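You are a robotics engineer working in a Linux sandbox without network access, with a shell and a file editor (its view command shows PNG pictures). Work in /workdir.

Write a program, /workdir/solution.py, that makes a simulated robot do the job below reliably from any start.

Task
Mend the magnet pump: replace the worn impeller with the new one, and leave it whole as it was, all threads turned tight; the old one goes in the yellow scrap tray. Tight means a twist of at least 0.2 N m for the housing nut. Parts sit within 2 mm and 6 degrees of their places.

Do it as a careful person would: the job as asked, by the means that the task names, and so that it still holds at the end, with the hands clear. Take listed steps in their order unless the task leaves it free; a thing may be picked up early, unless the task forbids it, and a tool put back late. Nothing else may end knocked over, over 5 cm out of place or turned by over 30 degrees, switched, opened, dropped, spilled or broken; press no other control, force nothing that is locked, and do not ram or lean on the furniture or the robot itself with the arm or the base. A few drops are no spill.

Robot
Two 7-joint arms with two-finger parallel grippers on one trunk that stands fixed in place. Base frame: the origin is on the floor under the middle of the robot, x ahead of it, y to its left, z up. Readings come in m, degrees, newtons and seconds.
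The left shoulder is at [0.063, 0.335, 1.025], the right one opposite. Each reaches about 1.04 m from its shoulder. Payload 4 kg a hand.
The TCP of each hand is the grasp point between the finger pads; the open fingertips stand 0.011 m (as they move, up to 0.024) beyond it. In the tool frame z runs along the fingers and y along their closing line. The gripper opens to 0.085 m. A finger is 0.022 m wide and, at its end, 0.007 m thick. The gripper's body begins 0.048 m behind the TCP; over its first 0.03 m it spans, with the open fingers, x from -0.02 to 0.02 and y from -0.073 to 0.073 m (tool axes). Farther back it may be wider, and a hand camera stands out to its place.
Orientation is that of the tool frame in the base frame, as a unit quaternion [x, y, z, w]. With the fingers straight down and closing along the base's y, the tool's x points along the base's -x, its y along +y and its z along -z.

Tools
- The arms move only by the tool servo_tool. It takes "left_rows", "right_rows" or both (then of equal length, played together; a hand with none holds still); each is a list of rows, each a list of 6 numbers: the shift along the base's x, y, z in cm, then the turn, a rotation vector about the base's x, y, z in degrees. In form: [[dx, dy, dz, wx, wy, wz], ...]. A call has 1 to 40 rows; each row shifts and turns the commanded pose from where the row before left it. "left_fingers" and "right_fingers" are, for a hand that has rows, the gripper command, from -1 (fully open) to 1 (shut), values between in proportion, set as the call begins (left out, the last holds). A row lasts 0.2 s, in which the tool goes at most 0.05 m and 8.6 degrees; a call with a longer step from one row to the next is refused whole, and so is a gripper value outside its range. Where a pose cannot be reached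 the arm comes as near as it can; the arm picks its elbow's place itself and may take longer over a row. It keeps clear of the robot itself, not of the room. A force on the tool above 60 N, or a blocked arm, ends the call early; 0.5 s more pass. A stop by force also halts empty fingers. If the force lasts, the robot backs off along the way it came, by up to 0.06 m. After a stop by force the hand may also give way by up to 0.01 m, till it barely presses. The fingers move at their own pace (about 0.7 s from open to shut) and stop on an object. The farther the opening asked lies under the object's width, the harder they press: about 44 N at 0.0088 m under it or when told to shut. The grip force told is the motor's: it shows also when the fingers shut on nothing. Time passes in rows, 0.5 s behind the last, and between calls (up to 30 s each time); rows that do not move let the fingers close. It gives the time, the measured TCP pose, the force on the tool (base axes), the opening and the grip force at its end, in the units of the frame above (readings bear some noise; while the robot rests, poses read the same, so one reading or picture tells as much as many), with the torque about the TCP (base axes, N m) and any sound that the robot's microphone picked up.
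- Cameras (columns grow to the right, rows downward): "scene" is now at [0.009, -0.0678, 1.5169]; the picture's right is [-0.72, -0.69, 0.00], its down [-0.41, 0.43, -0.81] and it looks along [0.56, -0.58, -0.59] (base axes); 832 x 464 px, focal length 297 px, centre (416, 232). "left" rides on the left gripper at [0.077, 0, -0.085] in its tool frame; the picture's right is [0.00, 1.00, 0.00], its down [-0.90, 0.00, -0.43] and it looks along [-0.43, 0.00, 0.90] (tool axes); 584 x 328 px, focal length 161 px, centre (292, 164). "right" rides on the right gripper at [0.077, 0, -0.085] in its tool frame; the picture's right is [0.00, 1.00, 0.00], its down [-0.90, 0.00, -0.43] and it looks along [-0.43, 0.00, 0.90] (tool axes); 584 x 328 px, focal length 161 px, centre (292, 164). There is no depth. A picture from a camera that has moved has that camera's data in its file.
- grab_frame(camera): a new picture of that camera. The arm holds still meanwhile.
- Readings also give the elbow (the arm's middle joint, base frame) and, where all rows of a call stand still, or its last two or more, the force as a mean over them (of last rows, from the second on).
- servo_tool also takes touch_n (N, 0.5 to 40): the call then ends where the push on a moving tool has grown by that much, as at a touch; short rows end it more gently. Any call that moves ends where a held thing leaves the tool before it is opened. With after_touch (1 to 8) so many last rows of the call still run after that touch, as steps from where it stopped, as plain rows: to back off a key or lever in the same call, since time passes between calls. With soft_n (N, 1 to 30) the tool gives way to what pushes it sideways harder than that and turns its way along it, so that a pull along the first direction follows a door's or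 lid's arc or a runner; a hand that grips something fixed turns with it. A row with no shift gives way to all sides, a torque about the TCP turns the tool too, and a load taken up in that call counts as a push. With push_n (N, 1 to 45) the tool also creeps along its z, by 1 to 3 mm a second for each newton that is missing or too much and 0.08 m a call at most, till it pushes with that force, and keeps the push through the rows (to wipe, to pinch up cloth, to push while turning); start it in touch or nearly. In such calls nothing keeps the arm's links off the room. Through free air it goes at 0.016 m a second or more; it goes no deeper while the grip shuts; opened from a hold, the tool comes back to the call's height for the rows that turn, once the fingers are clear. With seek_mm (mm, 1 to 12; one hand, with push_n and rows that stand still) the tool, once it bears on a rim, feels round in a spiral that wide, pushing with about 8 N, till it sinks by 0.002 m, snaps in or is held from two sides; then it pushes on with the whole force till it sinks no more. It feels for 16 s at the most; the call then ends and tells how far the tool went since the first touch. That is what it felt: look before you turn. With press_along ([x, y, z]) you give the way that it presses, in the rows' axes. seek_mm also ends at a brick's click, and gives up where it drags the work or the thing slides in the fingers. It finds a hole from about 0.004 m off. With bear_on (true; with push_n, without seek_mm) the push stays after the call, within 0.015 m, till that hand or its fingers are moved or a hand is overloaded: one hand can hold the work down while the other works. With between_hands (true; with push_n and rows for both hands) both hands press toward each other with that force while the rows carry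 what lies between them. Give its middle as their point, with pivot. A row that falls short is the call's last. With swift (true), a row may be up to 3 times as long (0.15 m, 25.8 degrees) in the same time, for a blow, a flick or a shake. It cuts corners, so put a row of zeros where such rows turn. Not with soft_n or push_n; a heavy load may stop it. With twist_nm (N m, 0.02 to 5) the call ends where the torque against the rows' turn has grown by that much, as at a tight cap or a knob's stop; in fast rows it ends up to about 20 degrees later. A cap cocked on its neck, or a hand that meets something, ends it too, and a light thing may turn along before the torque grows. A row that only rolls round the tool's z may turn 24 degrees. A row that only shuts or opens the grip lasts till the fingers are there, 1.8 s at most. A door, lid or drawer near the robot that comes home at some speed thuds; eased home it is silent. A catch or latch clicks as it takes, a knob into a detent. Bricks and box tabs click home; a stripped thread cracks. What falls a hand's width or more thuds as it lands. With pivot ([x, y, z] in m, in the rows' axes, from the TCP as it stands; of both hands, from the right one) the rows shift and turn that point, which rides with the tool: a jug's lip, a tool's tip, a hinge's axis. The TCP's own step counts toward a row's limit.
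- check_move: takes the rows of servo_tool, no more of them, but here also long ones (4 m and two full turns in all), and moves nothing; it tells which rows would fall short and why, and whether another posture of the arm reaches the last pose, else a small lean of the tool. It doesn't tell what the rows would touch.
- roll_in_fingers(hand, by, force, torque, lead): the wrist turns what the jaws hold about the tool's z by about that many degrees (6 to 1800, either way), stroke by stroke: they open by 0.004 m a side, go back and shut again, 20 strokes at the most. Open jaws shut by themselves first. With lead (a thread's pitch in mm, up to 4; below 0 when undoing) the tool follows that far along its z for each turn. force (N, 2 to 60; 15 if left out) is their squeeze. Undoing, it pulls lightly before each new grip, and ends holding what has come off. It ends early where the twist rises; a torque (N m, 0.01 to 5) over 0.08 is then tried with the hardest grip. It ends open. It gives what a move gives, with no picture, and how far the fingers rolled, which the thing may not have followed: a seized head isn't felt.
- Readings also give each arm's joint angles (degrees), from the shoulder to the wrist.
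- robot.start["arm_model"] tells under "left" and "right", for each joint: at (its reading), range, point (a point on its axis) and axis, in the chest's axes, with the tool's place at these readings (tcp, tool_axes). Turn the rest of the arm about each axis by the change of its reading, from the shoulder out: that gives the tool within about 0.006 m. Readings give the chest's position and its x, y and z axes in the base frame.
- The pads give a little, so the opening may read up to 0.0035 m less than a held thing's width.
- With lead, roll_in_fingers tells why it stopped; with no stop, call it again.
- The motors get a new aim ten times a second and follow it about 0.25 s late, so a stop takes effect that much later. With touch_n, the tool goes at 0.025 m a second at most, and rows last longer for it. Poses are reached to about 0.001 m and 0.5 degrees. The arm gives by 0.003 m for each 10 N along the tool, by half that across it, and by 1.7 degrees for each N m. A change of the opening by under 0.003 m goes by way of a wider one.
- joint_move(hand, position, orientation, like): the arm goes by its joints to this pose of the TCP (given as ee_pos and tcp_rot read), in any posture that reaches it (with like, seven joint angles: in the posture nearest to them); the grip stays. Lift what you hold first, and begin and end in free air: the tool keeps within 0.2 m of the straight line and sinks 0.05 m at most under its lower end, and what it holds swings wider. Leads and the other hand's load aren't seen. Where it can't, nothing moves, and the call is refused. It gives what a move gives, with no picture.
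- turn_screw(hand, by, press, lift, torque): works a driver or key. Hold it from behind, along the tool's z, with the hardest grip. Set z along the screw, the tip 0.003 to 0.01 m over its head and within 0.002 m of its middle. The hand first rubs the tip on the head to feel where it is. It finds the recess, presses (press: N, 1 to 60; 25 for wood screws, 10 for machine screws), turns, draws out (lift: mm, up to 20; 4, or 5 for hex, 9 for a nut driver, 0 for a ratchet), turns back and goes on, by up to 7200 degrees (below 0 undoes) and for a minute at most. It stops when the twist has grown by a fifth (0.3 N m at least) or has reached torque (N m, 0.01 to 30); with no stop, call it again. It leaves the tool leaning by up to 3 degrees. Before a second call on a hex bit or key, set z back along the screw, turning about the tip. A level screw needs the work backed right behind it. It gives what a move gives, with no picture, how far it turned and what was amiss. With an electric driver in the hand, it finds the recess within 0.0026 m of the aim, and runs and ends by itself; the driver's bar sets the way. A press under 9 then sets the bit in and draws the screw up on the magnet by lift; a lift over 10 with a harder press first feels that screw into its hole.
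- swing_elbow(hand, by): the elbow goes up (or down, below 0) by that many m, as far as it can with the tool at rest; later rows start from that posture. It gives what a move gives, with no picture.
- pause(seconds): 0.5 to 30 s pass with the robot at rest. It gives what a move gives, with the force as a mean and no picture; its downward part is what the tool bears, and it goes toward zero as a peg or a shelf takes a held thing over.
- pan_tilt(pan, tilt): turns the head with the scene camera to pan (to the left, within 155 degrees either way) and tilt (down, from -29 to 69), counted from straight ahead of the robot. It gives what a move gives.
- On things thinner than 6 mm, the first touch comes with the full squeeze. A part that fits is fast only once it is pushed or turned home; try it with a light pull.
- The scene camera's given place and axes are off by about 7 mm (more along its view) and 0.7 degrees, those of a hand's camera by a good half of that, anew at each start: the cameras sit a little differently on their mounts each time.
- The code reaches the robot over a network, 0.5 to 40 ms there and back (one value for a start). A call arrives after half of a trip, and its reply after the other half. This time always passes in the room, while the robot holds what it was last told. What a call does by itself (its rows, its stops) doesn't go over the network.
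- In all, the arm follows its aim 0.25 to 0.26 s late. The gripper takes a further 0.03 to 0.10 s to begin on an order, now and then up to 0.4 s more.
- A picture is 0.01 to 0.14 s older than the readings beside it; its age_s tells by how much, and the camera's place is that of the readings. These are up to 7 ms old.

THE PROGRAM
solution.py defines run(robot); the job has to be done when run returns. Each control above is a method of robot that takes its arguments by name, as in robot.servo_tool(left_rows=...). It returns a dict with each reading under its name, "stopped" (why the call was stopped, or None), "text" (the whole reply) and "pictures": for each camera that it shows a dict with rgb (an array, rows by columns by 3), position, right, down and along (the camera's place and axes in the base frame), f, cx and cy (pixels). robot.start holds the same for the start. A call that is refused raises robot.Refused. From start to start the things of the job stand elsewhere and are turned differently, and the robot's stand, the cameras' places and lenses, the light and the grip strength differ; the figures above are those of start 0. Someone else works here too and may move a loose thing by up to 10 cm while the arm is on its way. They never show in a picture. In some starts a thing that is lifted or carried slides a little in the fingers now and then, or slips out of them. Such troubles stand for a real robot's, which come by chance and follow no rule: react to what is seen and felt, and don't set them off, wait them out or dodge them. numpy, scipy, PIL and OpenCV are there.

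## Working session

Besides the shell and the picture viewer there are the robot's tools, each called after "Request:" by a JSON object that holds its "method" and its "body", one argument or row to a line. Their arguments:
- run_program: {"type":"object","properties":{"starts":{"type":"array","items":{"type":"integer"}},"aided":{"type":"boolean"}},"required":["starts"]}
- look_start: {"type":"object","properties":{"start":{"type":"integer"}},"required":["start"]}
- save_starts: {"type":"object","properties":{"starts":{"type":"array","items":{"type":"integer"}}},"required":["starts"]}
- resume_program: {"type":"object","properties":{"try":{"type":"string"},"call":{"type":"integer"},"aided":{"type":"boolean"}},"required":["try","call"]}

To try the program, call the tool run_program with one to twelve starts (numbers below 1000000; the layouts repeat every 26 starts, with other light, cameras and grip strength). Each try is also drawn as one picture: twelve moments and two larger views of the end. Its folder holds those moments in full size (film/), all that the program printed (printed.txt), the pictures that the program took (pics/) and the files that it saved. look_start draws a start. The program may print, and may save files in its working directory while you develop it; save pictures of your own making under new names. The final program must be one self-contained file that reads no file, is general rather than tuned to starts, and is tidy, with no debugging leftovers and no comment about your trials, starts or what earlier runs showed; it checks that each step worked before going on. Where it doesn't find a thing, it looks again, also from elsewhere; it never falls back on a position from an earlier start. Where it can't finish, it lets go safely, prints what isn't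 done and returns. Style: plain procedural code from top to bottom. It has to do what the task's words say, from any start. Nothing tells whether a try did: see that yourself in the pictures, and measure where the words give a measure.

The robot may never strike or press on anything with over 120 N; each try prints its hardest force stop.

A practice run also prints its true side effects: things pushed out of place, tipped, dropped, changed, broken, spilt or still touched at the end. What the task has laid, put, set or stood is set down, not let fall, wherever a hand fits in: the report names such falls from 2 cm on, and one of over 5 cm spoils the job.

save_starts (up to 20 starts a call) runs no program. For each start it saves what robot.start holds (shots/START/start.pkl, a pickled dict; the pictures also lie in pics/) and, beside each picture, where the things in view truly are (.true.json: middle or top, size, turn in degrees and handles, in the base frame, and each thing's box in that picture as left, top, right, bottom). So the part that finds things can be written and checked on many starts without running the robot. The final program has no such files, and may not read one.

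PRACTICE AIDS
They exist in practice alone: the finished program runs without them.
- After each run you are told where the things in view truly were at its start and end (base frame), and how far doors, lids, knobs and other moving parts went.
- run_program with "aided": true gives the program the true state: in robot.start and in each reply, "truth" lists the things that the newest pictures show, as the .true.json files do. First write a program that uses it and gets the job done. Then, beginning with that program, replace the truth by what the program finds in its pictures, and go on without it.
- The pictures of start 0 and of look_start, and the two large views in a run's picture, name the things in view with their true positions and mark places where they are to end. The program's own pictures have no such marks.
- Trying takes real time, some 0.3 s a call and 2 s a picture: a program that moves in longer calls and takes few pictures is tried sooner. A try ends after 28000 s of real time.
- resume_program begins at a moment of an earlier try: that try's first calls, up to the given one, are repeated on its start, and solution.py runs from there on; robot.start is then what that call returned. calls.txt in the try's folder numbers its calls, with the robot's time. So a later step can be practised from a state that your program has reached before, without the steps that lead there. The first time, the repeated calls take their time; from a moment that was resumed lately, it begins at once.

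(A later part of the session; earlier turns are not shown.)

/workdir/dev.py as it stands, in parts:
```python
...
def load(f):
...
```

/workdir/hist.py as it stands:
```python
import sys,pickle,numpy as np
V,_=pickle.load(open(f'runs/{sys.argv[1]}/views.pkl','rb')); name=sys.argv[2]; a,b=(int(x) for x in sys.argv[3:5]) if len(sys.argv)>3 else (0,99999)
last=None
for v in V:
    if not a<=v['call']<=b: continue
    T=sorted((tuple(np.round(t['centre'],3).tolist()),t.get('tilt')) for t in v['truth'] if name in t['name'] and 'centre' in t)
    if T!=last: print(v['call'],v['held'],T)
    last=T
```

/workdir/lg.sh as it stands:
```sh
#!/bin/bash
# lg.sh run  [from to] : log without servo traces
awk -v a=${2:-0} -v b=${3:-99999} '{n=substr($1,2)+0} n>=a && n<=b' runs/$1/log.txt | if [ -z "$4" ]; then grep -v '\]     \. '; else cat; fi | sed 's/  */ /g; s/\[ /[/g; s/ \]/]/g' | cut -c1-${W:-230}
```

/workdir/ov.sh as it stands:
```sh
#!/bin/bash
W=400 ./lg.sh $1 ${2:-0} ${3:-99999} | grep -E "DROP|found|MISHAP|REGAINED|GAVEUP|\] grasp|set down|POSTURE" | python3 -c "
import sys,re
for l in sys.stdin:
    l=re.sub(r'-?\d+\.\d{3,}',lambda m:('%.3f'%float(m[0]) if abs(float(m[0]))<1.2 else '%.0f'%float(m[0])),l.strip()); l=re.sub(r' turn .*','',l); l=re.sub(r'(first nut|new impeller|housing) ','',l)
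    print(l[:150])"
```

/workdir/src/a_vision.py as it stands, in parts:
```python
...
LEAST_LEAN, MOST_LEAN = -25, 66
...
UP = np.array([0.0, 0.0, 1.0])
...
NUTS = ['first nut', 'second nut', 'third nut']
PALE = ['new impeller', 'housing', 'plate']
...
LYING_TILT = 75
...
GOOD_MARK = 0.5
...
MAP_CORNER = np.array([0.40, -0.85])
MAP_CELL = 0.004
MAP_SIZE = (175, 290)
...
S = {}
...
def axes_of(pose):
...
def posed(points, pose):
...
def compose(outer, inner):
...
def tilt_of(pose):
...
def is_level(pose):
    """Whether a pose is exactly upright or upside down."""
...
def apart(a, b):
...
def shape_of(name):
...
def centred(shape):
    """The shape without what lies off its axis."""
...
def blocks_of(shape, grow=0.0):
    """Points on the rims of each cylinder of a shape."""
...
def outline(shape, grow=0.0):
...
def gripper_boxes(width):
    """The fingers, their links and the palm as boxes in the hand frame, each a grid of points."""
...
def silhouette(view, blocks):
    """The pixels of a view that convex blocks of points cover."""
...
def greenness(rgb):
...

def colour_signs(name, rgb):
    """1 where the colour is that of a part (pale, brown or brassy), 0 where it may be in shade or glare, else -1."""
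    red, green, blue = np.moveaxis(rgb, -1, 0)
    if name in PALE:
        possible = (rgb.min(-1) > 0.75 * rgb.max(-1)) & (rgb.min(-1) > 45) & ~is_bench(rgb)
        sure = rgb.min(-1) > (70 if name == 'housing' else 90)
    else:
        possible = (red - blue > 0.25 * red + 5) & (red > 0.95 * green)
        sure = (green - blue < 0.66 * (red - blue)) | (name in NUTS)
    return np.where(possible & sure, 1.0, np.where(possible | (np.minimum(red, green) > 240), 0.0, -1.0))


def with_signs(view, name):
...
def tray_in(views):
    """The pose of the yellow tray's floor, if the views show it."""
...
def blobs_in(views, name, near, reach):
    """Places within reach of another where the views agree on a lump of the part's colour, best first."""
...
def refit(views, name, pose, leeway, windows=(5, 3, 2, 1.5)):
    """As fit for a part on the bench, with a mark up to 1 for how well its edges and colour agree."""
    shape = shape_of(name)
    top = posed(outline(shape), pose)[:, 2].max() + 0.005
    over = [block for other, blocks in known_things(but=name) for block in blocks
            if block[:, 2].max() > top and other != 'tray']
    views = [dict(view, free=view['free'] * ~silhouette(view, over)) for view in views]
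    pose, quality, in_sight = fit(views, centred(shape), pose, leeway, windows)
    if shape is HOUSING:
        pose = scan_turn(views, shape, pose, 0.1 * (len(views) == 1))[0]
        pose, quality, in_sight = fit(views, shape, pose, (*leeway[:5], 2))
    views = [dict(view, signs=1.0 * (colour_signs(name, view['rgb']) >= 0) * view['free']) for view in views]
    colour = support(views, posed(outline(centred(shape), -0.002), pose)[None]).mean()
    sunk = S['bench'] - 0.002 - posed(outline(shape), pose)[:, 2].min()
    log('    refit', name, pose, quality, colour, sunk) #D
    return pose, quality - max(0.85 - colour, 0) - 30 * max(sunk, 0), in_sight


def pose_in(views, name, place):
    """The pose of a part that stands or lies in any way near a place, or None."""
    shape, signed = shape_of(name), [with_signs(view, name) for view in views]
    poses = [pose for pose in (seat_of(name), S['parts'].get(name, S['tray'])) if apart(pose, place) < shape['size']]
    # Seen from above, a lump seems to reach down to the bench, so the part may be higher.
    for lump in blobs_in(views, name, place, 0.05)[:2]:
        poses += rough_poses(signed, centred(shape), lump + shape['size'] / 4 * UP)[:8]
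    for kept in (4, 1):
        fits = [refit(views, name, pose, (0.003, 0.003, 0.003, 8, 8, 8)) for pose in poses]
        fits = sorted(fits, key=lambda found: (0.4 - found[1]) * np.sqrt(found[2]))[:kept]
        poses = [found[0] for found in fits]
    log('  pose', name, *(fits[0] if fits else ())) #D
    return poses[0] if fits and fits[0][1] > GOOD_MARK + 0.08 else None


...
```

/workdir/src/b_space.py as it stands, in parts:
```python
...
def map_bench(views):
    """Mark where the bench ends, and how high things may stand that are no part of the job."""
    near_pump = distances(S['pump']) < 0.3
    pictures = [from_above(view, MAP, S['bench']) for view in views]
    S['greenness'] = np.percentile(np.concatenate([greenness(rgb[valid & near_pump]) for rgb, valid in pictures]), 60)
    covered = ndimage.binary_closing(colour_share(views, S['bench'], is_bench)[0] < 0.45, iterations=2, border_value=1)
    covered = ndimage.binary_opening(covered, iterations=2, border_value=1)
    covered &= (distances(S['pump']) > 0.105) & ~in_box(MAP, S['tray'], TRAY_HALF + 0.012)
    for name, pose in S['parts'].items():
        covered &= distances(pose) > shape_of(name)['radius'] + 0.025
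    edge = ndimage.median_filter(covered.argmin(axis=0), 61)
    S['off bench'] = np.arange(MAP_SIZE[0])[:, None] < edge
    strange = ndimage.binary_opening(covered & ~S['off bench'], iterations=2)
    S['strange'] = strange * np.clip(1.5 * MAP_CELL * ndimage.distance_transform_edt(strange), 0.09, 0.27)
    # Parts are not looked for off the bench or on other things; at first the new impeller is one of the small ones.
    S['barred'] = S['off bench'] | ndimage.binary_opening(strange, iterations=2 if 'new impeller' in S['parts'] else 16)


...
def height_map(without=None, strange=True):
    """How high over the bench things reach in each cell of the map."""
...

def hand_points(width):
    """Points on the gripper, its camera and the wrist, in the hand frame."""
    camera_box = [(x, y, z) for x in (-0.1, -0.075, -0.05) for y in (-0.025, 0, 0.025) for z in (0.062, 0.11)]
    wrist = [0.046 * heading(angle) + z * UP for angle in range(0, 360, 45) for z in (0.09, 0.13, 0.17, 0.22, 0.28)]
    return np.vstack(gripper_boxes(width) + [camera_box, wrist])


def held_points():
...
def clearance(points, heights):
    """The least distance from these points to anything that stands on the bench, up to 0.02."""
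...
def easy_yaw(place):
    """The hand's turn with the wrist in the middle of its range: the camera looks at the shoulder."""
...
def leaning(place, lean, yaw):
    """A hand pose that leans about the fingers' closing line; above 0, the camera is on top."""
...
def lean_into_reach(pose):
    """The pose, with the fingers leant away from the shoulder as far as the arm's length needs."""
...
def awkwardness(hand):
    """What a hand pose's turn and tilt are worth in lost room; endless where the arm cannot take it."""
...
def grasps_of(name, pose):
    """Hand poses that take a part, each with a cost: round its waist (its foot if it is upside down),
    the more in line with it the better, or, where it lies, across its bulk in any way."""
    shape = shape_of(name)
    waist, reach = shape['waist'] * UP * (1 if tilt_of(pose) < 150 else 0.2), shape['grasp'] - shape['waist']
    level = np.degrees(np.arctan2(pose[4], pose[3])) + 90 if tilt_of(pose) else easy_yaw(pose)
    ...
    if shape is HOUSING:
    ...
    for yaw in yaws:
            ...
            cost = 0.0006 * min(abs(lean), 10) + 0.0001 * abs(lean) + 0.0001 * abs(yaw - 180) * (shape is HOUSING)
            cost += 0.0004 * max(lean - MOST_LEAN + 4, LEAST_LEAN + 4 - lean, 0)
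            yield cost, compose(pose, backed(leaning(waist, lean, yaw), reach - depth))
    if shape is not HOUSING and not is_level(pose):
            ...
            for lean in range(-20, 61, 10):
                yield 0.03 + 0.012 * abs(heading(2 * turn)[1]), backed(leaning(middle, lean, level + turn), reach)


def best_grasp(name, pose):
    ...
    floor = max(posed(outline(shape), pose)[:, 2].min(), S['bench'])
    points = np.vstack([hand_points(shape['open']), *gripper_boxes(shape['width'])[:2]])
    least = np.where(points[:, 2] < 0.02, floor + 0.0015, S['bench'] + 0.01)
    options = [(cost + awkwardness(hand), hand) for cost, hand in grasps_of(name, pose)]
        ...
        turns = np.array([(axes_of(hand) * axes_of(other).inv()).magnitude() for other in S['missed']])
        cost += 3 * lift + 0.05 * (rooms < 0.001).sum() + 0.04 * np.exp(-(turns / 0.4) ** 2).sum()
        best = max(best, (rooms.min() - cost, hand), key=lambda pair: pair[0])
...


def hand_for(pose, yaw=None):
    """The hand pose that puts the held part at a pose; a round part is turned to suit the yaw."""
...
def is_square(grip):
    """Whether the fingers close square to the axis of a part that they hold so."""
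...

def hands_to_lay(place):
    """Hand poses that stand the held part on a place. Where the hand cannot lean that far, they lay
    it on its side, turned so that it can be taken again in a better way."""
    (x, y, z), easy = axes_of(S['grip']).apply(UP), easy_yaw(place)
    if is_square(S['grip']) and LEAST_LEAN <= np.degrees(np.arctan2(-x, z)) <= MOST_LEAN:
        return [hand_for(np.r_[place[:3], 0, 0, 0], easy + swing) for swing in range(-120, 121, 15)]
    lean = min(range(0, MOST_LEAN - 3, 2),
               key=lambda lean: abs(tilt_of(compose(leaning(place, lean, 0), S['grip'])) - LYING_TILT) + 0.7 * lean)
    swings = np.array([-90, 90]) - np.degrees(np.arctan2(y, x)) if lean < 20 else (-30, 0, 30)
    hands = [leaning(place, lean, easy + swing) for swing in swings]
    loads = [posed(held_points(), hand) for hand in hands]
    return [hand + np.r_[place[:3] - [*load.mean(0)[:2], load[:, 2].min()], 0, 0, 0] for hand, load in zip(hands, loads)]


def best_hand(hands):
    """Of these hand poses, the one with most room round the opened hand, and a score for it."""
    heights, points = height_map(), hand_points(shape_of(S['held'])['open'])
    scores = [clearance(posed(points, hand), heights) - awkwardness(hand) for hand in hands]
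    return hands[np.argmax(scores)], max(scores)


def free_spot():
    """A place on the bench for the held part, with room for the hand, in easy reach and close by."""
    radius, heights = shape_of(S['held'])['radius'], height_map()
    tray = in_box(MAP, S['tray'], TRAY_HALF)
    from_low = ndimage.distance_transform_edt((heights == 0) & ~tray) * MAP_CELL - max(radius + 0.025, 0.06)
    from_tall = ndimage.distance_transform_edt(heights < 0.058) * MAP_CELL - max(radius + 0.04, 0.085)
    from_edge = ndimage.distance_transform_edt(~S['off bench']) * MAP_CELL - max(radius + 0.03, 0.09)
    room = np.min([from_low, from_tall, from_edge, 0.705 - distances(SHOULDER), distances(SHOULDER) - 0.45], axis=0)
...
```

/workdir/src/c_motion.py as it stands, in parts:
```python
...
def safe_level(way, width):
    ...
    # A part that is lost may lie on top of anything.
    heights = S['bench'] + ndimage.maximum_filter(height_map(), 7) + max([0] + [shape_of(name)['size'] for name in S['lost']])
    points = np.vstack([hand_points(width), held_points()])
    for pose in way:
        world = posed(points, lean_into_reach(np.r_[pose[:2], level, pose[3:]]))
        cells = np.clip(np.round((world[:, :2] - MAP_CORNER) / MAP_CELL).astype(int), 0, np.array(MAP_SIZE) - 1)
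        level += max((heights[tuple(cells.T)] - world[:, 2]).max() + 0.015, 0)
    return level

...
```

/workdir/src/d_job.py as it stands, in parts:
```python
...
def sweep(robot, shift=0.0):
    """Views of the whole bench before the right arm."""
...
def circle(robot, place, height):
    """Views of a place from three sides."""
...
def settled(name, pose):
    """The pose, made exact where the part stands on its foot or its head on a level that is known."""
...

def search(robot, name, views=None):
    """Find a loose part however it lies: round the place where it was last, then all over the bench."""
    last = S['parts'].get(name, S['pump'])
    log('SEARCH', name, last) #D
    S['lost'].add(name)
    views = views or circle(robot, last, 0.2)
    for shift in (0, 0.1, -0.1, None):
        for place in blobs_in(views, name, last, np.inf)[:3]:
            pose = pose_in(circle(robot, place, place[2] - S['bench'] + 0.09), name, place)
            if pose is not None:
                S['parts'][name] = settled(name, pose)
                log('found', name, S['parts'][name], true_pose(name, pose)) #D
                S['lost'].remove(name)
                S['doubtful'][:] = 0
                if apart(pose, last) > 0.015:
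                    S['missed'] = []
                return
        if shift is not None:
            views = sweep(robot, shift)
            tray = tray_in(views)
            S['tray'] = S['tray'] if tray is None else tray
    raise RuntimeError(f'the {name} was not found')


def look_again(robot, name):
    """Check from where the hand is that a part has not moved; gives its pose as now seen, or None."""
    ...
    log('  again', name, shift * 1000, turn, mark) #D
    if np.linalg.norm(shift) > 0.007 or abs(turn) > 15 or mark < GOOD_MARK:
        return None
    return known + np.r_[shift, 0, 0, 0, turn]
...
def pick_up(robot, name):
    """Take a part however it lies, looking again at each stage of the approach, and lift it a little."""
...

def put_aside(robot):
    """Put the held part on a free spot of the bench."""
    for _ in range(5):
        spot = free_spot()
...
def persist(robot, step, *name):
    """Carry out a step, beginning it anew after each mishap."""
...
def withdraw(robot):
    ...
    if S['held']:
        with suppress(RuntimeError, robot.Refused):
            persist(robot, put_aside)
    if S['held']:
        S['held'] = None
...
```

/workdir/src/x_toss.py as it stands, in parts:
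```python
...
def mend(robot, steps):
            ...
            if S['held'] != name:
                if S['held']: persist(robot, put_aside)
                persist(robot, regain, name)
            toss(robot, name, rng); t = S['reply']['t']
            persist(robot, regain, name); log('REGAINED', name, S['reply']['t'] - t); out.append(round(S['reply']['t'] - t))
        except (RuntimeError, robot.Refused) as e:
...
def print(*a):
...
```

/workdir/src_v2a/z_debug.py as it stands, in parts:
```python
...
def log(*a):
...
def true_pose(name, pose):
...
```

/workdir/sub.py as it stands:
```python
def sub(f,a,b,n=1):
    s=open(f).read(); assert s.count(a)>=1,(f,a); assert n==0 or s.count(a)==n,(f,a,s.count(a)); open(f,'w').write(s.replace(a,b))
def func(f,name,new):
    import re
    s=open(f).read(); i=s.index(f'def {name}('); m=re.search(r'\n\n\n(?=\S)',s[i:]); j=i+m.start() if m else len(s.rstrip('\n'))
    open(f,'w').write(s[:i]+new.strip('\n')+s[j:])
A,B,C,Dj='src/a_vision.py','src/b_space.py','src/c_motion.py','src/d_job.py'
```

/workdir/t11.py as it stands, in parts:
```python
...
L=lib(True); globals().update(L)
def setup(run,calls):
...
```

```bash
cd /workdir && cat > t16.py <<'EOF'
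from t11 import *
L['log']=lambda *a:None
for run,calls,name,pose in (('020_start3',(158,),'new impeller',None),('020_start3',(260,),'new impeller',None),('020_start14',(507,),'new impeller',None),('020_start8',(161,),'first nut',None),
   ('020_start17',(314,316,318),'new impeller',[0.7306,-0.4949,0.7436,75.9294,-9.4802,7.3613]),('020_start17',(141,143,145),'first nut',[0.7518,-0.2753,0.7366,-90.9088,8.5749,-4.705]),('020_start2',(358,360,362),'first nut',[0.5443,-0.0612,0.7369,72.0522,-49.9789,1.7213]),('020_start8',(200,202,204),'first nut',[0.696,-0.025,0.731,-52,-52,-23])):
    vs=setup(run,calls); p=S['parts'][name] if pose is None else np.array(pose)
    print(run,calls,name,'bench green %.2f'%S['greenness'])
    for v in vs:
        m=silhouette(v,[posed(b,p) for b in blocks_of(centred(shape_of(name)),-0.0015)])&(v['free']>0)
        ring=ndimage.binary_dilation(m,iterations=14)&~ndimage.binary_dilation(m,iterations=6)&(v['free']>0)
        px=v['rgb'][m]; o=np.argsort(px.sum(1)); q=[px[o[int(len(o)*a):int(len(o)*a)+max(len(o)//8,1)]].mean(0).round().astype(int).tolist() for a in (0.05,0.3,0.55,0.85)]
        g=greenness(px)/S['greenness']; sg=colour_signs(name,v['rgb'])[m]
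        print('   n',len(px),q,'g',np.percentile(g,[10,50,90]).round(2),'signs',[(round((sg==k).mean(),2)) for k in (1,0,-1)],'bench',np.median(v['rgb'][ring],0), np.percentile(greenness(v['rgb'][ring])/S['greenness'],[10,50,90]).round(2))
EOF
python3 t16.py 2>&1 | sed 's/np.float64//g'; ./ov.sh 020_start14 | tail -40
```

```text
020_start3 (158,) new impeller bench green 0.12
   n 3884 [[54, 58, 50], [116, 119, 107], [124, 127, 115], [141, 143, 131]] g [0.41 0.51 0.72] signs [(0.09), (0.01), (0.91)] bench [112. 133. 111.] [0.21 1.23 1.47]
020_start3 (260,) new impeller bench green 0.12
   n 3392 [[92, 95, 85], [130, 136, 119], [184, 185, 174], [255, 255, 255]] g [0.   0.42 0.83] signs [(0.49), (0.03), (0.49)] bench [149. 167. 146.] [0.89 1.09 1.22]
020_start14 (507,) new impeller bench green 0.19
   n 1924 [[21, 22, 17], [53, 55, 45], [62, 65, 54], [68, 71, 59]] g [0.32 0.53 0.65] signs [(0.01), (0.02), (0.97)] bench [77. 91. 72.] [0.83 0.95 1.12]
020_start8 (161,) first nut bench green 0.12
   n 533 [[77, 62, 17], [164, 147, 94], [222, 210, 163], [254, 252, 238]] g [-3.11 -0.56  0.17] signs [(0.53), (0.19), (0.29)] bench [ 93. 108.  87.] [1.21 1.29 1.45]
020_start17 (314, 316, 318) new impeller bench green 0.10
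   n 1509 [[90, 94, 83], [126, 132, 116], [174, 174, 167], [255, 255, 255]] g [0.   0.43 1.02] signs [(0.48), (0.03), (0.49)] bench [171.  198.5 171. ] [1.01 1.4  1.96]
   n 1016 [[130, 134, 124], [200, 201, 197], [236, 235, 236], [238, 237, 240]] g [-0.09  0.04  0.58] signs [(0.84), (0.0), (0.16)] bench [123. 147. 126.] [1.43 1.61 1.88]
   n 1056 [[138, 139, 131], [218, 217, 213], [250, 249, 247], [255, 255, 255]] g [-0.02  0.04  0.38] signs [(0.91), (0.01), (0.08)] bench [140. 161. 140.] [1.2  1.39 1.92]
020_start17 (141, 143, 145) first nut bench green 0.10
   n 289 [[93, 69, 19], [129, 100, 36], [166, 141, 72], [241, 222, 167]] g [-5.67 -3.04 -0.81] signs [(0.91), (0.02), (0.07)] bench [159. 168. 148.] [-4.77  1.25  1.68]
   n 223 [[126, 109, 66], [175, 157, 119], [201, 186, 151], [228, 217, 191]] g [-2.4  -1.08 -0.35] signs [(0.47), (0.0), (0.53)] bench [122. 133. 114.] [-1.85  1.56  1.9 ]
   n 286 [[80, 62, 18], [92, 83, 35], [136, 119, 70], [225, 214, 177]] g [-4.25 -1.39 -0.18] signs [(0.73), (0.0), (0.27)] bench [128. 143. 124.] [-3.79  1.1   1.57]
020_start2 (358, 360, 362) first nut bench green 0.17
   n 272 [[54, 52, 23], [108, 104, 64], [161, 160, 126], [221, 224, 179]] g [-0.6   0.28  0.7 ] signs [(0.54), (0.02), (0.44)] bench [ 93. 126. 114.] [0.87 1.08 1.21]
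   n 286 [[60, 51, 15], [81, 68, 23], [92, 77, 27], [116, 96, 34]] g [-2.28 -1.86 -0.22] signs [(0.95), (0.0), (0.05)] bench [ 98. 133. 121.] [-0.22  1.08  1.19]
   n 237 [[73, 61, 18], [112, 92, 29], [147, 127, 50], [196, 178, 82]] g [-2.1  -1.54 -0.61] signs [(0.97), (0.0), (0.03)] bench [104. 139. 125.] [0.86 1.06 1.15]
020_start8 (200, 202, 204) first nut bench green 0.12
   n 120 [[93, 80, 40], [152, 146, 115], [216, 215, 181], [248, 246, 222]] g [-2.02  0.17  0.6 ] signs [(0.34), (0.16), (0.5)] bench [178. 208. 178.] [0.92 1.23 1.4 ]
   n 127 [[112, 106, 66], [167, 164, 115], [220, 214, 179], [255, 252, 232]] g [-0.74  0.08  0.74] signs [(0.31), (0.24), (0.45)] bench [188. 221. 189.] [0.88 1.23 1.37]
   n 154 [[82, 76, 29], [101, 93, 37], [164, 154, 115], [245, 234, 194]] g [-1.17 -0.46  0.29] signs [(0.72), (0.02), (0.26)] bench [174. 201. 174.] [0.89 1.14 1.3 ]
[471 801] MISHAP the is not where it was
[487 826] found [0.697 -0.638 0.744 68 -38 3] ERR [0.6 1.2 0.5] tilt 78/75
[487 826] grasp [0.673 -0.678 0.759 42 -32 -109] 101 [-0.017 -0. -0.046 0. 26. 107]
[489 837] MISHAP the is not where it was
[505 862] found [0.697 -0.637 0.745 69 -38 -1] ERR [0.9 1.8 0.9] tilt 79/75
[505 862] grasp [0.675 -0.675 0.760 32 -29 70] -81 [0.023 0.000 -0.040 0. -38. -78]
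[507 873] MISHAP the is not where it was
[523 899] found [0.697 -0.638 0.744 69 -38 0.009] ERR [0.8 1.3 0.6] tilt 79/75
[523 899] grasp [0.686 -0.657 0.765 0. 0. 151] -0.921 [0. -0.022 -0.020 -79 -0. -151]
[540 925] set down [0.850 0.314 0.023 -0. -0. -0.121] [0.697 -0.630 0.745 70 -36 1.073]
[554 950] found [0.703 -0.624 0.745 71 -37 -3] ERR [1.3 1.9 0.5] tilt 80/75
[554 950] grasp [0.685 -0.660 0.759 18 -9 63] -90 [0.033 0. -0.027 0. -60. -65]
[556 956] MISHAP the is not where it was
[572 982] found [0.703 -0.624 0.745 71 -37 -4] ERR [1.3 1.9 0.8] tilt 80/75
[572 982] grasp [0.681 -0.664 0.758 43 -31 -107] 101 [-0.018 -0. -0.045 0. 28. 98]
[574 993] MISHAP the is not where it was
[590 1020] found [0.703 -0.624 0.744 70 -36 -2] ERR [1.1 1.5 0.5] tilt 79/75
[590 1020] grasp [0.693 -0.644 0.764 0. 0. 153] -1.026 [0. -0.022 -0.020 -79 -0. -155]
[605 1044] set down [0.565 -0.143 -0.440 0.052 0.223 0.200] [0.704 -0.618 0.744 71 -35 -0.954]
[643 1119] found [0.712 -0.611 0.745 73 -36 8] ERR [1.1 2.1 0.6] tilt 81/75
[643 1119] grasp [0.694 -0.648 0.759 19 -9 64] -90 [0.033 -0. -0.027 0. -60. -56]
[645 1126] MISHAP the is not where it was
[645 1126] GAVEUP RuntimeError(Mishap('the is not where it was'))
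[713 1304] set down [0.4 1.7 1 -0.224 -0.234 -0.082] [0.765 -0.296 0.727 -0.224 -0.234 -177]
[715 1308] grasp [0.764 -0.296 0.768 0. 0. -177] 0.000 [0. 0. -0.043 0. 0. -0.212]
[727 1322] DROP [0.698 -0.196 0.849 3 -35 -176]
[744 1350] found [0.589 -0.169 0.731 -39 64 28] ERR [-2.4 0.6 -0.9] tilt 75/73
[744 1350] grasp [0.608 -0.157 0.753 0.051 -0.084 -148] 14 [0.022 -0. -0.022 -0. -75. 176]
[748 1363] MISHAP the could not be reached
[764 1390] found [0.590 -0.17 0.733 -40 63 -6] ERR [-1.1 -0.5 0.6] tilt 75/73
[764 1390] grasp [0.592 -0.163 0.753 12 -38 557] -0.000 [0.016 0.006 -0.013 31 -109 168]
[781 1416] set down [1 0.459 1.117 -0.055 0.404 0.017] [0.582 -0.272 0.733 -28 70 -17]
[795 1443] found [0.580 -0.271 0.732 -27 68 22] ERR [-1.2 -0. -0.] tilt 73/73
[795 1443] grasp [0.597 -0.264 0.754 4 -11 -158] 15 [0.023 0. -0.018 0. -85. -180]
[809 1468] set down [0.646 -0.576 1.049 0.089 -0.253 -0.203] [0.599 -0.283 0.733 -74 -9 97]
[823 1492] found [0.598 -0.283 0.731 -70 -7 -17] ERR [-0.4 -0.4 -0.1] tilt 71/73
[823 1492] grasp [0.596 -0.260 0.754 -6 -0.584 -84] 88 [0.021 -0. -0.026 -0. -65. 67]
[838 1515] set down [0.572 -0.087 -0.018 -0.172 0.035 0.018] [0.597 -0.266 0.725 -0.166 0.040 -76]
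[840 1517] grasp [0.597 -0.266 0.768 0. 0. 172] -15 [0. 0. -0.043 -0. -0. 112]
[850 1529] REGAINED 206
```

```bash
cd /workdir && ls *.py *.sh && cat t13.py t12.py rv.py && ./ov.sh 020_start14 0 470 | tail -32; python3 hist.py 020_start14 "scrap tray" | head -20
```

```text
build.py
dev.py
draw.py
e1.py
e2.py
geo.py
hist.py
kin.py
ld.py
lg.sh
lib0.py
m1.py
m2.py
mont.py
ov.sh
rv.py
solution.py
sub.py
t1.py
t10.py
t11.py
t12.py
t13.py
t14.py
t15.py
t16.py
t2.py
t3.py
t4.py
t5.py
t6.py
t7.py
t8.py
t9.py
tab.py
from t11 import *
MID={'nut':[0,0,.0145],'impeller':[0,0,.022],'housing':[-.008,0,.028]}
cases=[('017_start10',(273,275,277),'housing'),('017_start12',(285,287,289),'housing'),('017_start12',(291,293,295),'housing'),('017_start12',(315,317,319),'housing'),('017_start10',(359,361,363),'housing'),('017_start10',(383,385,387),'housing'),('017_start10',(365,367,369),'housing'),('017_start12',(949,951,953),'third nut'),('017_start12',(799,801,803),'housing'),('017_start1',(466,468,470),'second nut'),('017_start18',(29,31,33),'new impeller')]
for run,calls,name in cases:
    vs=setup(run,calls); R=[]; L['log']=lambda *a:R.append(a)
    tt=min([t for t in vs[0]['truth'] if t['name']=={'housing':'pump housing','nut':'housing nut'}.get(kind_of(name),name)],key=lambda t:apart(t['centre'],vs[1]['here']))
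    if name=='new impeller': S['strange']=S['barred']=np.zeros(MAP_SIZE,bool)
    t=time.time(); p=pose_in(vs,name,vs[1]['here'][:3])
    marks=[round(float(r[3]-max(.85-r[4],0)-30*max(r[5],0)),2) for r in R if 'refit' in r[0]]
    print(run,calls[0],name,tt['tilt'],None if p is None else (((posed(np.array(MID[kind_of(name)]),p)-tt['centre'])*1000).round(1),round(tilt_of(p))),marks,round(time.time()-t,1))
from t11 import *
from mont import mont
from draw import overlay
vs=setup('017_start18',(29,31,33)); ims=[]
p=np.r_[.587,-.235,.725,0,0,0]; p,m=refit(vs,'new impeller',p,(.003,.003,.003,8,8,8))
for v in vs: ims.append(overlay(L,v,IMPELLER,p,40,5))
ims+=[overlay(L,v,dict(IMPELLER,rings=IMPELLER['rings'][1:2],bulk=[(0,0,.001,0,.001)]),p,40,5) for v in vs]
mont(ims,'pics/a.png',3)
import pickle, glob, numpy as np
from PIL import Image
from scipy.spatial.transform import Rotation as Rot
np.set_printoptions(precision=4, suppress=True, linewidth=220)
def runviews(run, ns, calls=None):
    V, st = pickle.load(open(f'/workdir/runs/{run}/views.pkl','rb'))
    F = sorted(glob.glob(f'/workdir/runs/{run}/pics/*right.png'), key=lambda f:int(f.split('/')[-1].split('_')[0]))
    import json
    P = [json.load(open(f[:-3]+'json')) for f in F]; k = 0; G = []
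    for v in V:
        j = next(j for j in range(k, len(F)) if np.linalg.norm(P[j]['position'] - v['eye']) < 0.003 and np.abs(P[j]['along'] - v['axes'][:, 2]).max() < 2e-4)
        G.append(F[j]); k = j + 1
    if calls is not None: G = [f for v, f in zip(V, G) if v['call'] in calls]; last = V[-1]; V = [v for v in V if v['call'] in calls]
    for v,f in zip(V,G):
        v['file']=f; v['u8']=np.array(Image.open(f).convert('RGB')); v['rgb']=v['u8'].astype(np.float32)
        v['hand']=v['here']
        ns['S']['mount']=V[-1]['mount']
        v['free']=ns['unhidden'](v,ns['gripper_boxes'](v['width']))
    ns['S']['bench']=V[-1]['bench']; ns['S']['mount']=V[-1]['mount']; ns['states']=st
    return V
def lib(verbose=False):
    ns={'log':(lambda *a:print(*['%.3f'%x if isinstance(x,(float,np.floating)) else x for x in a])) if verbose else (lambda *a:None)}
    exec(''.join(open(f'/workdir/src/{n}.py').read() for n in ('a_vision','b_space','c_motion','d_job')),ns)
    return ns
[228 389] found [0.604 -0.393 0.744 75 -15 -1] ERR [0. 0.2 1.3] tilt 76/75
[228 389] grasp [0.597 -0.431 0.761 16 -3 79] -90 [0.033 0. -0.027 -0. -60. -80]
[230 395] MISHAP the is not where it was
[246 419] found [0.604 -0.393 0.744 76 -15 4] ERR [0.3 0.4 0.6] tilt 77/75
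[246 419] grasp [0.597 -0.439 0.759 58 -5 -112] 79 [-0.013 0. -0.048 0. 20. 120]
[263 449] set down [0.134 0.009 -1.053 -0.023 0.000 -0.029] [0.596 -0.438 0.724 -0.032 0.002 -72]
[265 451] grasp [0.596 -0.438 0.778 0. 0. 169] -0.000 [0. 0. -0.053 -0. -0. 120]
[275 461] REGAINED 323
[276 464] DROP [0.785 -0.120 0.866 20 -20 -16]
[293 493] found [0.792 -0.302 0.743 77 5 10] ERR [0.3 -0.1 0.5] tilt 77/76
[293 493] grasp [0.790 -0.332 0.764 15 -13 229] 49 [-0.015 -0.018 -0.027 -49 40 131]
[297 504] MISHAP the could not be reached
[313 530] found [0.792 -0.302 0.743 76 6 6] ERR [0. -0.1 0.2] tilt 76/76
[313 530] grasp [0.791 -0.326 0.764 -9 -3 110] -71 [0.026 -0.009 -0.017 -22 -83 -106]
[340 571] set down [0.369 0.904 0.691 0.011 -0.083 0.092] [0.652 -0.712 0.743 62 -44 -34]
[354 594] found [0.642 -0.715 0.743 72 -26 2] ERR [0. -0.3 0.2] tilt 76/76
[354 594] grasp [0.627 -0.752 0.760 11 -18 76] -67 [0.033 0. -0.027 -0. -60. -83]
[356 600] MISHAP the is not where it was
[372 625] found [0.642 -0.715 0.743 71 -26 6] ERR [0.2 -0.2 0.8] tilt 76/76
[372 625] grasp [0.635 -0.736 0.765 0. 0. 160] 15 [0. -0.022 -0.022 -76 0. -154]
[386 648] set down [0.934 -0.664 0.914 0.192 -0.170 -0.033] [0.686 -0.656 0.744 66 -38 -4]
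[400 674] found [0.693 -0.651 0.745 68 -40 -11] ERR [1. 1.6 0.6] tilt 79/75
[400 674] grasp [0.673 -0.685 0.759 17 -10 60] -90 [0.033 0. -0.027 0. -60. -71]
[402 679] MISHAP the is not where it was
[418 706] found [0.693 -0.650 0.745 69 -40 3] ERR [0.9 2.1 0.5] tilt 80/75
[418 706] grasp [0.668 -0.690 0.758 41 -33 -110] 100 [-0.018 0. -0.045 0. 28. 109]
[420 716] MISHAP the is not where it was
[436 741] found [0.693 -0.651 0.745 69 -40 3] ERR [0.9 1.7 0.9] tilt 79/75
[436 741] grasp [0.682 -0.670 0.765 0. 0. 150] -1 [0. -0.022 -0.02 -79 -0. -147]
[455 769] set down [1 0.901 0.056 -0.113 -0.444 -0.141] [0.690 -0.642 0.745 70 -38 4]
[469 794] found [0.697 -0.639 0.743 67 -36 7] ERR [0.4 0.5 0.7] tilt 76/75
[469 794] grasp [0.678 -0.673 0.761 14 -8 62] -89 [0.033 0. -0.027 -0. -60. -55]
5 None [((0.713, -0.325, 0.74), 0)]
9 None []
11 None [((0.713, -0.325, 0.74), 0)]
283 None [((0.704, -0.325, 0.74), 0)]
303 None [((0.705, -0.324, 0.74), 0)]
325 new impeller [((0.707, -0.348, 0.74), 0)]
327 new impeller [((0.707, -0.348, 0.757), 0)]
329 new impeller [((0.653, -0.466, 0.805), 0)]
331 new impeller [((0.662, -0.448, 0.807), 0)]
333 new impeller [((0.638, -0.534, 0.806), 0)]
335 new impeller [((0.601, -0.619, 0.806), 0)]
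337 new impeller [((0.556, -0.694, 0.805), 0)]
344 None [((0.555, -0.693, 0.74), 0)]
381 new impeller [((0.554, -0.692, 0.74), 0)]
621 None []
627 None [((0.554, -0.692, 0.74), 0)]
629 None []
637 None [((0.554, -0.692, 0.74), 0)]
708 first nut []
778 first nut [((0.554, -0.692, 0.74), 0)]
```

```bash
cd /workdir && cp -r src src_v2b && python3 - <<'EOF'
from sub import *
func(A,'colour_signs','''
def colour_signs(name, rgb):
    """1 where the colour is that of a part (pale, brown or brassy), 0 where it may be in shade or glare, else -1."""
    red, green, blue = np.moveaxis(rgb, -1, 0)
    if name in PALE:
        possible = (rgb.min(-1) > 0.75 * rgb.max(-1)) & (rgb.min(-1) > 25) & ~is_bench(rgb, 0.72)
        sure = (rgb.min(-1) > (70 if name == 'housing' else 90)) & ~is_bench(rgb)
    else:
        possible = (red - blue > 0.1 * red + 4) & (red > 0.95 * green)
        sure = (red - blue > 0.2 * red + 5) & ((green - blue < 0.66 * (red - blue)) | (name in NUTS))
    return np.where(possible & sure, 1.0, np.where(possible | (np.minimum(red, green) > 240), 0.0, -1.0))
''')
func(A,'is_bench','''
def is_bench(rgb, share=0.42):
    return greenness(cv2.GaussianBlur(rgb, (0, 0), 0.8)) > share * S['greenness']
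''')
sub(A,'''    sunk = S['bench'] - 0.002 - posed(outline(shape), pose)[:, 2].min()
    log('    refit', name, pose, quality, colour, sunk) #D
    return pose, quality - max(0.85 - colour, 0) - 30 * max(sunk, 0), in_sight''',
'''    points = posed(outline(shape), pose)
    sunk = S['bench'] - 0.002 - points[:, 2].min()
    afloat = room_under(points, height_map(name, strange=False), 0.012).min() - 0.008
    log('    refit', name, pose, quality, colour, max(sunk, afloat)) #D
    return pose, quality - 0.7 * max(0.85 - colour, 0) - 30 * max(sunk, afloat, 0), in_sight''')
sub(A,'''def pose_in(views, name, place):
    """The pose of a part that stands or lies in any way near a place, or None."""''','''def pose_in(views, name, place):
    """The likeliest pose of a part that stands or lies in any way near a place, and its mark."""''')
sub(A,'''    return poses[0] if fits and fits[0][1] > GOOD_MARK + 0.08 else None''','''    return fits[0][:2] if fits else (None, -np.inf)''')

sub(B,'''def hand_points(width):''','''def room_under(points, heights, within):
    """How high each point is over the highest thing within some distance of it."""
    cells = np.clip(np.round((points[:, :2] - MAP_CORNER) / MAP_CELL).astype(int), 0, np.array(MAP_SIZE) - 1)
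    return points[:, 2] - S['bench'] - ndimage.maximum_filter(heights, 2 * round(within / MAP_CELL) + 1)[tuple(cells.T)]


def hand_points(width):''')
sub(C,'''    heights = S['bench'] + ndimage.maximum_filter(height_map(), 7) + max([0] + [shape_of(name)['size'] for name in S['lost']])
    points = np.vstack([hand_points(width), held_points()])
    for pose in way:
        world = posed(points, lean_into_reach(np.r_[pose[:2], level, pose[3:]]))
        cells = np.clip(np.round((world[:, :2] - MAP_CORNER) / MAP_CELL).astype(int), 0, np.array(MAP_SIZE) - 1)
        level += max((heights[tuple(cells.T)] - world[:, 2]).max() + 0.015, 0)
    return level''','''    heights = height_map() + max([0] + [shape_of(name)['size'] for name in S['lost']])
    points = np.vstack([hand_points(width), held_points()])
    for pose in way:
        world = posed(points, lean_into_reach(np.r_[pose[:2], level, pose[3:]]))
        level += max(0.015 - room_under(world, heights, 0.012).min(), 0)
    return level''')
sub(B,'''            cost += 0.0004 * max(lean - MOST_LEAN + 4, LEAST_LEAN + 4 - lean, 0)
''','''            beyond = max(lean - MOST_LEAN + 2, LEAST_LEAN + 2 - lean, 0)
            cost += 0.035 * (beyond > 0) + 0.0001 * beyond
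''')
sub(B,'''yield 0.03 + 0.012 * abs''','''yield 0.06 + 0.012 * abs''')
sub(B,'''    points = np.vstack([hand_points(shape['open']), *gripper_boxes(shape['width'])[:2]])
''','''    fingers = [box for width in np.arange(shape['width'], 0, -0.015) for box in gripper_boxes(width)[:2]]
    points = np.vstack([hand_points(shape['open']), *fingers])
''')
sub(B,'''cost += 3 * lift + 0.05 * (rooms < 0.001).sum() + 0.04 * np.exp(-(turns / 0.4) ** 2).sum()''',
      '''cost += 3 * lift + 0.1 * (rooms < 0.001).sum() + 0.05 * np.exp(-(turns / 0.4) ** 2).sum()''')
func(B,'hands_to_lay','''
def hands_to_lay(place):
    """Hand poses that stand the held part on a place or, where the hand cannot lean that far, lay it on its side."""
    x, _, z = axes_of(S['grip']).apply(UP)
    yaws = easy_yaw(place) + np.arange(-120, 121, 15)
    if is_square(S['grip']) and LEAST_LEAN <= np.degrees(np.arctan2(-x, z)) <= MOST_LEAN:
        return [hand_for(np.r_[place[:3], 0, 0, 0], yaw) for yaw in yaws]
    lean = min(range(0, MOST_LEAN - 3, 2),
               key=lambda lean: abs(tilt_of(compose(leaning(place, lean, 0), S['grip'])) - LYING_TILT) + 0.7 * lean)
    hands = [leaning(place, lean, yaw) for yaw in yaws]
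    loads = [posed(held_points(), hand) for hand in hands]
    return [hand + np.r_[place[:3] - [*load.mean(0)[:2], load[:, 2].min()], 0, 0, 0] for hand, load in zip(hands, loads)]
''')
func(B,'best_hand','''
def best_hand(hands):
    """Of these hand poses, the one with most room round the opened hand, and a score for it.
    A part that is laid on its side needs room to be taken again from the side of its head."""
    heights, points = height_map(), hand_points(shape_of(S['held'])['open'])
    scores = []
    for hand in hands:
        score, part = clearance(posed(points, hand), heights) - awkwardness(hand), compose(hand, S['grip'])
        if not is_level(part):
            again = leaning(hand, -25, np.degrees(np.arctan2(part[4], part[3])) + 90)
            score = min(score, max(clearance(posed(points, again), heights) - awkwardness(again), -0.02)) + 0.1 * score
        scores.append(score)
    return hands[np.argmax(scores)], max(scores)
''')
func(Dj,'search','''
def search(robot, name, views=None):
    """Find a loose part however it lies: round the place where it was last, then all over the bench.
    The longer the search goes on, the fainter a likeness will do."""
    last = S['parts'].get(name, S['pump'])
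    log('SEARCH', name, last) #D
    S['lost'].add(name)
    views = views or circle(robot, last, 0.2)
    for shift, least in ((0, 0.58), (0.1, 0.48), (-0.1, 0.42), (None, 0.38)):
        for place in blobs_in(views, name, last, np.inf)[:3]:
            pose, mark = pose_in(circle(robot, place, place[2] - S['bench'] + 0.09), name, place)
            if mark > least:
                S['parts'][name] = settled(name, pose)
                log('found', name, S['parts'][name], true_pose(name, pose)) #D
                S['lost'].remove(name)
                S['doubtful'][:] = 0
                if apart(pose, last) > 0.015:
                    S['missed'] = []
                return
        if shift is not None:
            views = sweep(robot, shift)
            tray = tray_in(views)
            S['tray'] = S['tray'] if tray is None else tray
    raise RuntimeError(f'the {name} was not found')
''')
sub(Dj,'''or mark < GOOD_MARK:
        return None''','''or mark < GOOD_MARK - 0.25 * bool(tilt_of(known)):
        return None''')
sub(Dj,'''    if S['held']:
        with suppress(RuntimeError, robot.Refused):
            persist(robot, put_aside)
''','''    with suppress(RuntimeError, robot.Refused):
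        persist(robot, put_aside)
''')
sub(Dj,'''    """Put the held part on a free spot of the bench."""
    for _ in range(5):''','''    """Put the held part, if there is one, on a free spot of the bench."""
    if not S['held']:
        return
    for _ in range(5):''')
sub(Dj,'''        if S['held']:
            put_aside(robot)
        pick_up(robot, name)''','''        put_aside(robot)
        pick_up(robot, name)''')
EOF
sed -i 's/t=time.time(); p=pose_in(vs,name,vs\[1\]\[.here.\]\[:3\])/t=time.time(); p,mk=pose_in(vs,name,vs[1]["here"][:3])/; s/marks=\[.*/marks=round(mk,2)/' t13.py
python3 - <<'EOF'
s=open('/workdir/t13.py').read()
s=s.replace("('017_start18',(29,31,33),'new impeller')]","('017_start18',(29,31,33),'new impeller'),('020_start17',(314,316,318),'new impeller'),('020_start17',(141,143,145),'first nut'),('020_start2',(358,360,362),'first nut'),('020_start8',(200,202,204),'first nut')]")
open('/workdir/t13.py','w').write(s)
EOF
python3 t13.py; python3 t16.py 2>&1 | sed 's/np.float64//g' | grep -oE "^020.*|signs.*\] bench"; ./lg.sh 020_start5 495 512 | grep -E "blobs|pose|found|SEARCH"
```

```text
017_start10 273 housing 0 (array([ 0.1,  0.3, -0.7]), 0) 0.78 4.3
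017_start12 285 housing 53 (array([ 0.1, -0.4,  1.2]), 53) 0.76 6.4
017_start12 291 housing 53 (array([ 0.3, -0.3,  0.8]), 53) 0.77 6.3
017_start12 315 housing 53 (array([10.5,  6.2, -2.8]), 54) 0.73 6.3
017_start10 359 housing 23 (array([ 0.5,  0.7, -0.6]), 23) 0.77 6.1
017_start10 383 housing 23 (array([ 0.5,  0.6, -0.2]), 23) 0.78 6.4
017_start10 365 housing 23 (array([ 0.4,  0.6, -0.4]), 23) 0.75 6.4
017_start12 949 third nut 73 (array([0.3, 0. , 0.4]), 72) 0.74 1.6
017_start12 799 housing 0 (array([-0.3, -0.1,  0.6]), 0) 0.91 6.1
017_start1 466 second nut 0 (array([0.5, 0.4, 0.4]), 1) 0.86 1.5
017_start18 29 new impeller 0 (array([ 0.2, -0.1, -0.2]), 1) 0.83 2.8
020_start17 314 new impeller 75 (array([0. , 0. , 0.5]), 77) 0.7 2.9
020_start17 141 first nut 90 (array([-1.1, -0.7,  1.6]), 95) 0.65 2.3
020_start2 358 first nut 90 (array([0.7, 0.9, 0.1]), 88) 0.59 1.4
020_start8 200 first nut 74 (array([ 0.7, -0.1, -1.1]), 76) 0.76 1.5
020_start3 (158,) new impeller bench green 0.12
signs [(0.09), (0.82), (0.09)] bench
020_start3 (260,) new impeller bench green 0.12
signs [(0.49), (0.33), (0.19)] bench
020_start14 (507,) new impeller bench green 0.19
signs [(0.01), (0.82), (0.17)] bench
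020_start8 (161,) first nut bench green 0.12
signs [(0.62), (0.32), (0.06)] bench
020_start17 (314, 316, 318) new impeller bench green 0.10
signs [(0.48), (0.13), (0.39)] bench
signs [(0.84), (0.1), (0.06)] bench
signs [(0.91), (0.08), (0.02)] bench
020_start17 (141, 143, 145) first nut bench green 0.10
signs [(0.95), (0.05), (0.0)] bench
signs [(0.67), (0.32), (0.01)] bench
signs [(0.84), (0.16), (0.0)] bench
020_start2 (358, 360, 362) first nut bench green 0.17
signs [(0.7), (0.25), (0.04)] bench
signs [(0.96), (0.0), (0.04)] bench
signs [(0.98), (0.0), (0.02)] bench
020_start8 (200, 202, 204) first nut bench green 0.12
signs [(0.42), (0.4), (0.18)] bench
signs [(0.4), (0.47), (0.13)] bench
signs [(0.77), (0.17), (0.06)] bench
[498 959] SEARCH housing [0.6729 -0.1995 0.8359 0.8858 -5.7382 9.6284]
[504 972] blobs housing [(0.608, -0.294, 0.036, 0.94, 1.19)]
[510 982] blobs housing [(0.564, -0.274, 0.036, 0.93, 1.21), (0.616, -0.298, 0.036, 0.91, 1.21)]
[510 982] pose housing [0.5843 -0.3021 0.7749 0.0996 -0.1257 -70.7879] 0.631 770
[510 982] found housing [0.5843 -0.3021 0.7749 0.0996 -0.1257 -70.7879] ERR [-0.4 0.4 49.9] tilt 0/180 turn -70.8/109.0
```

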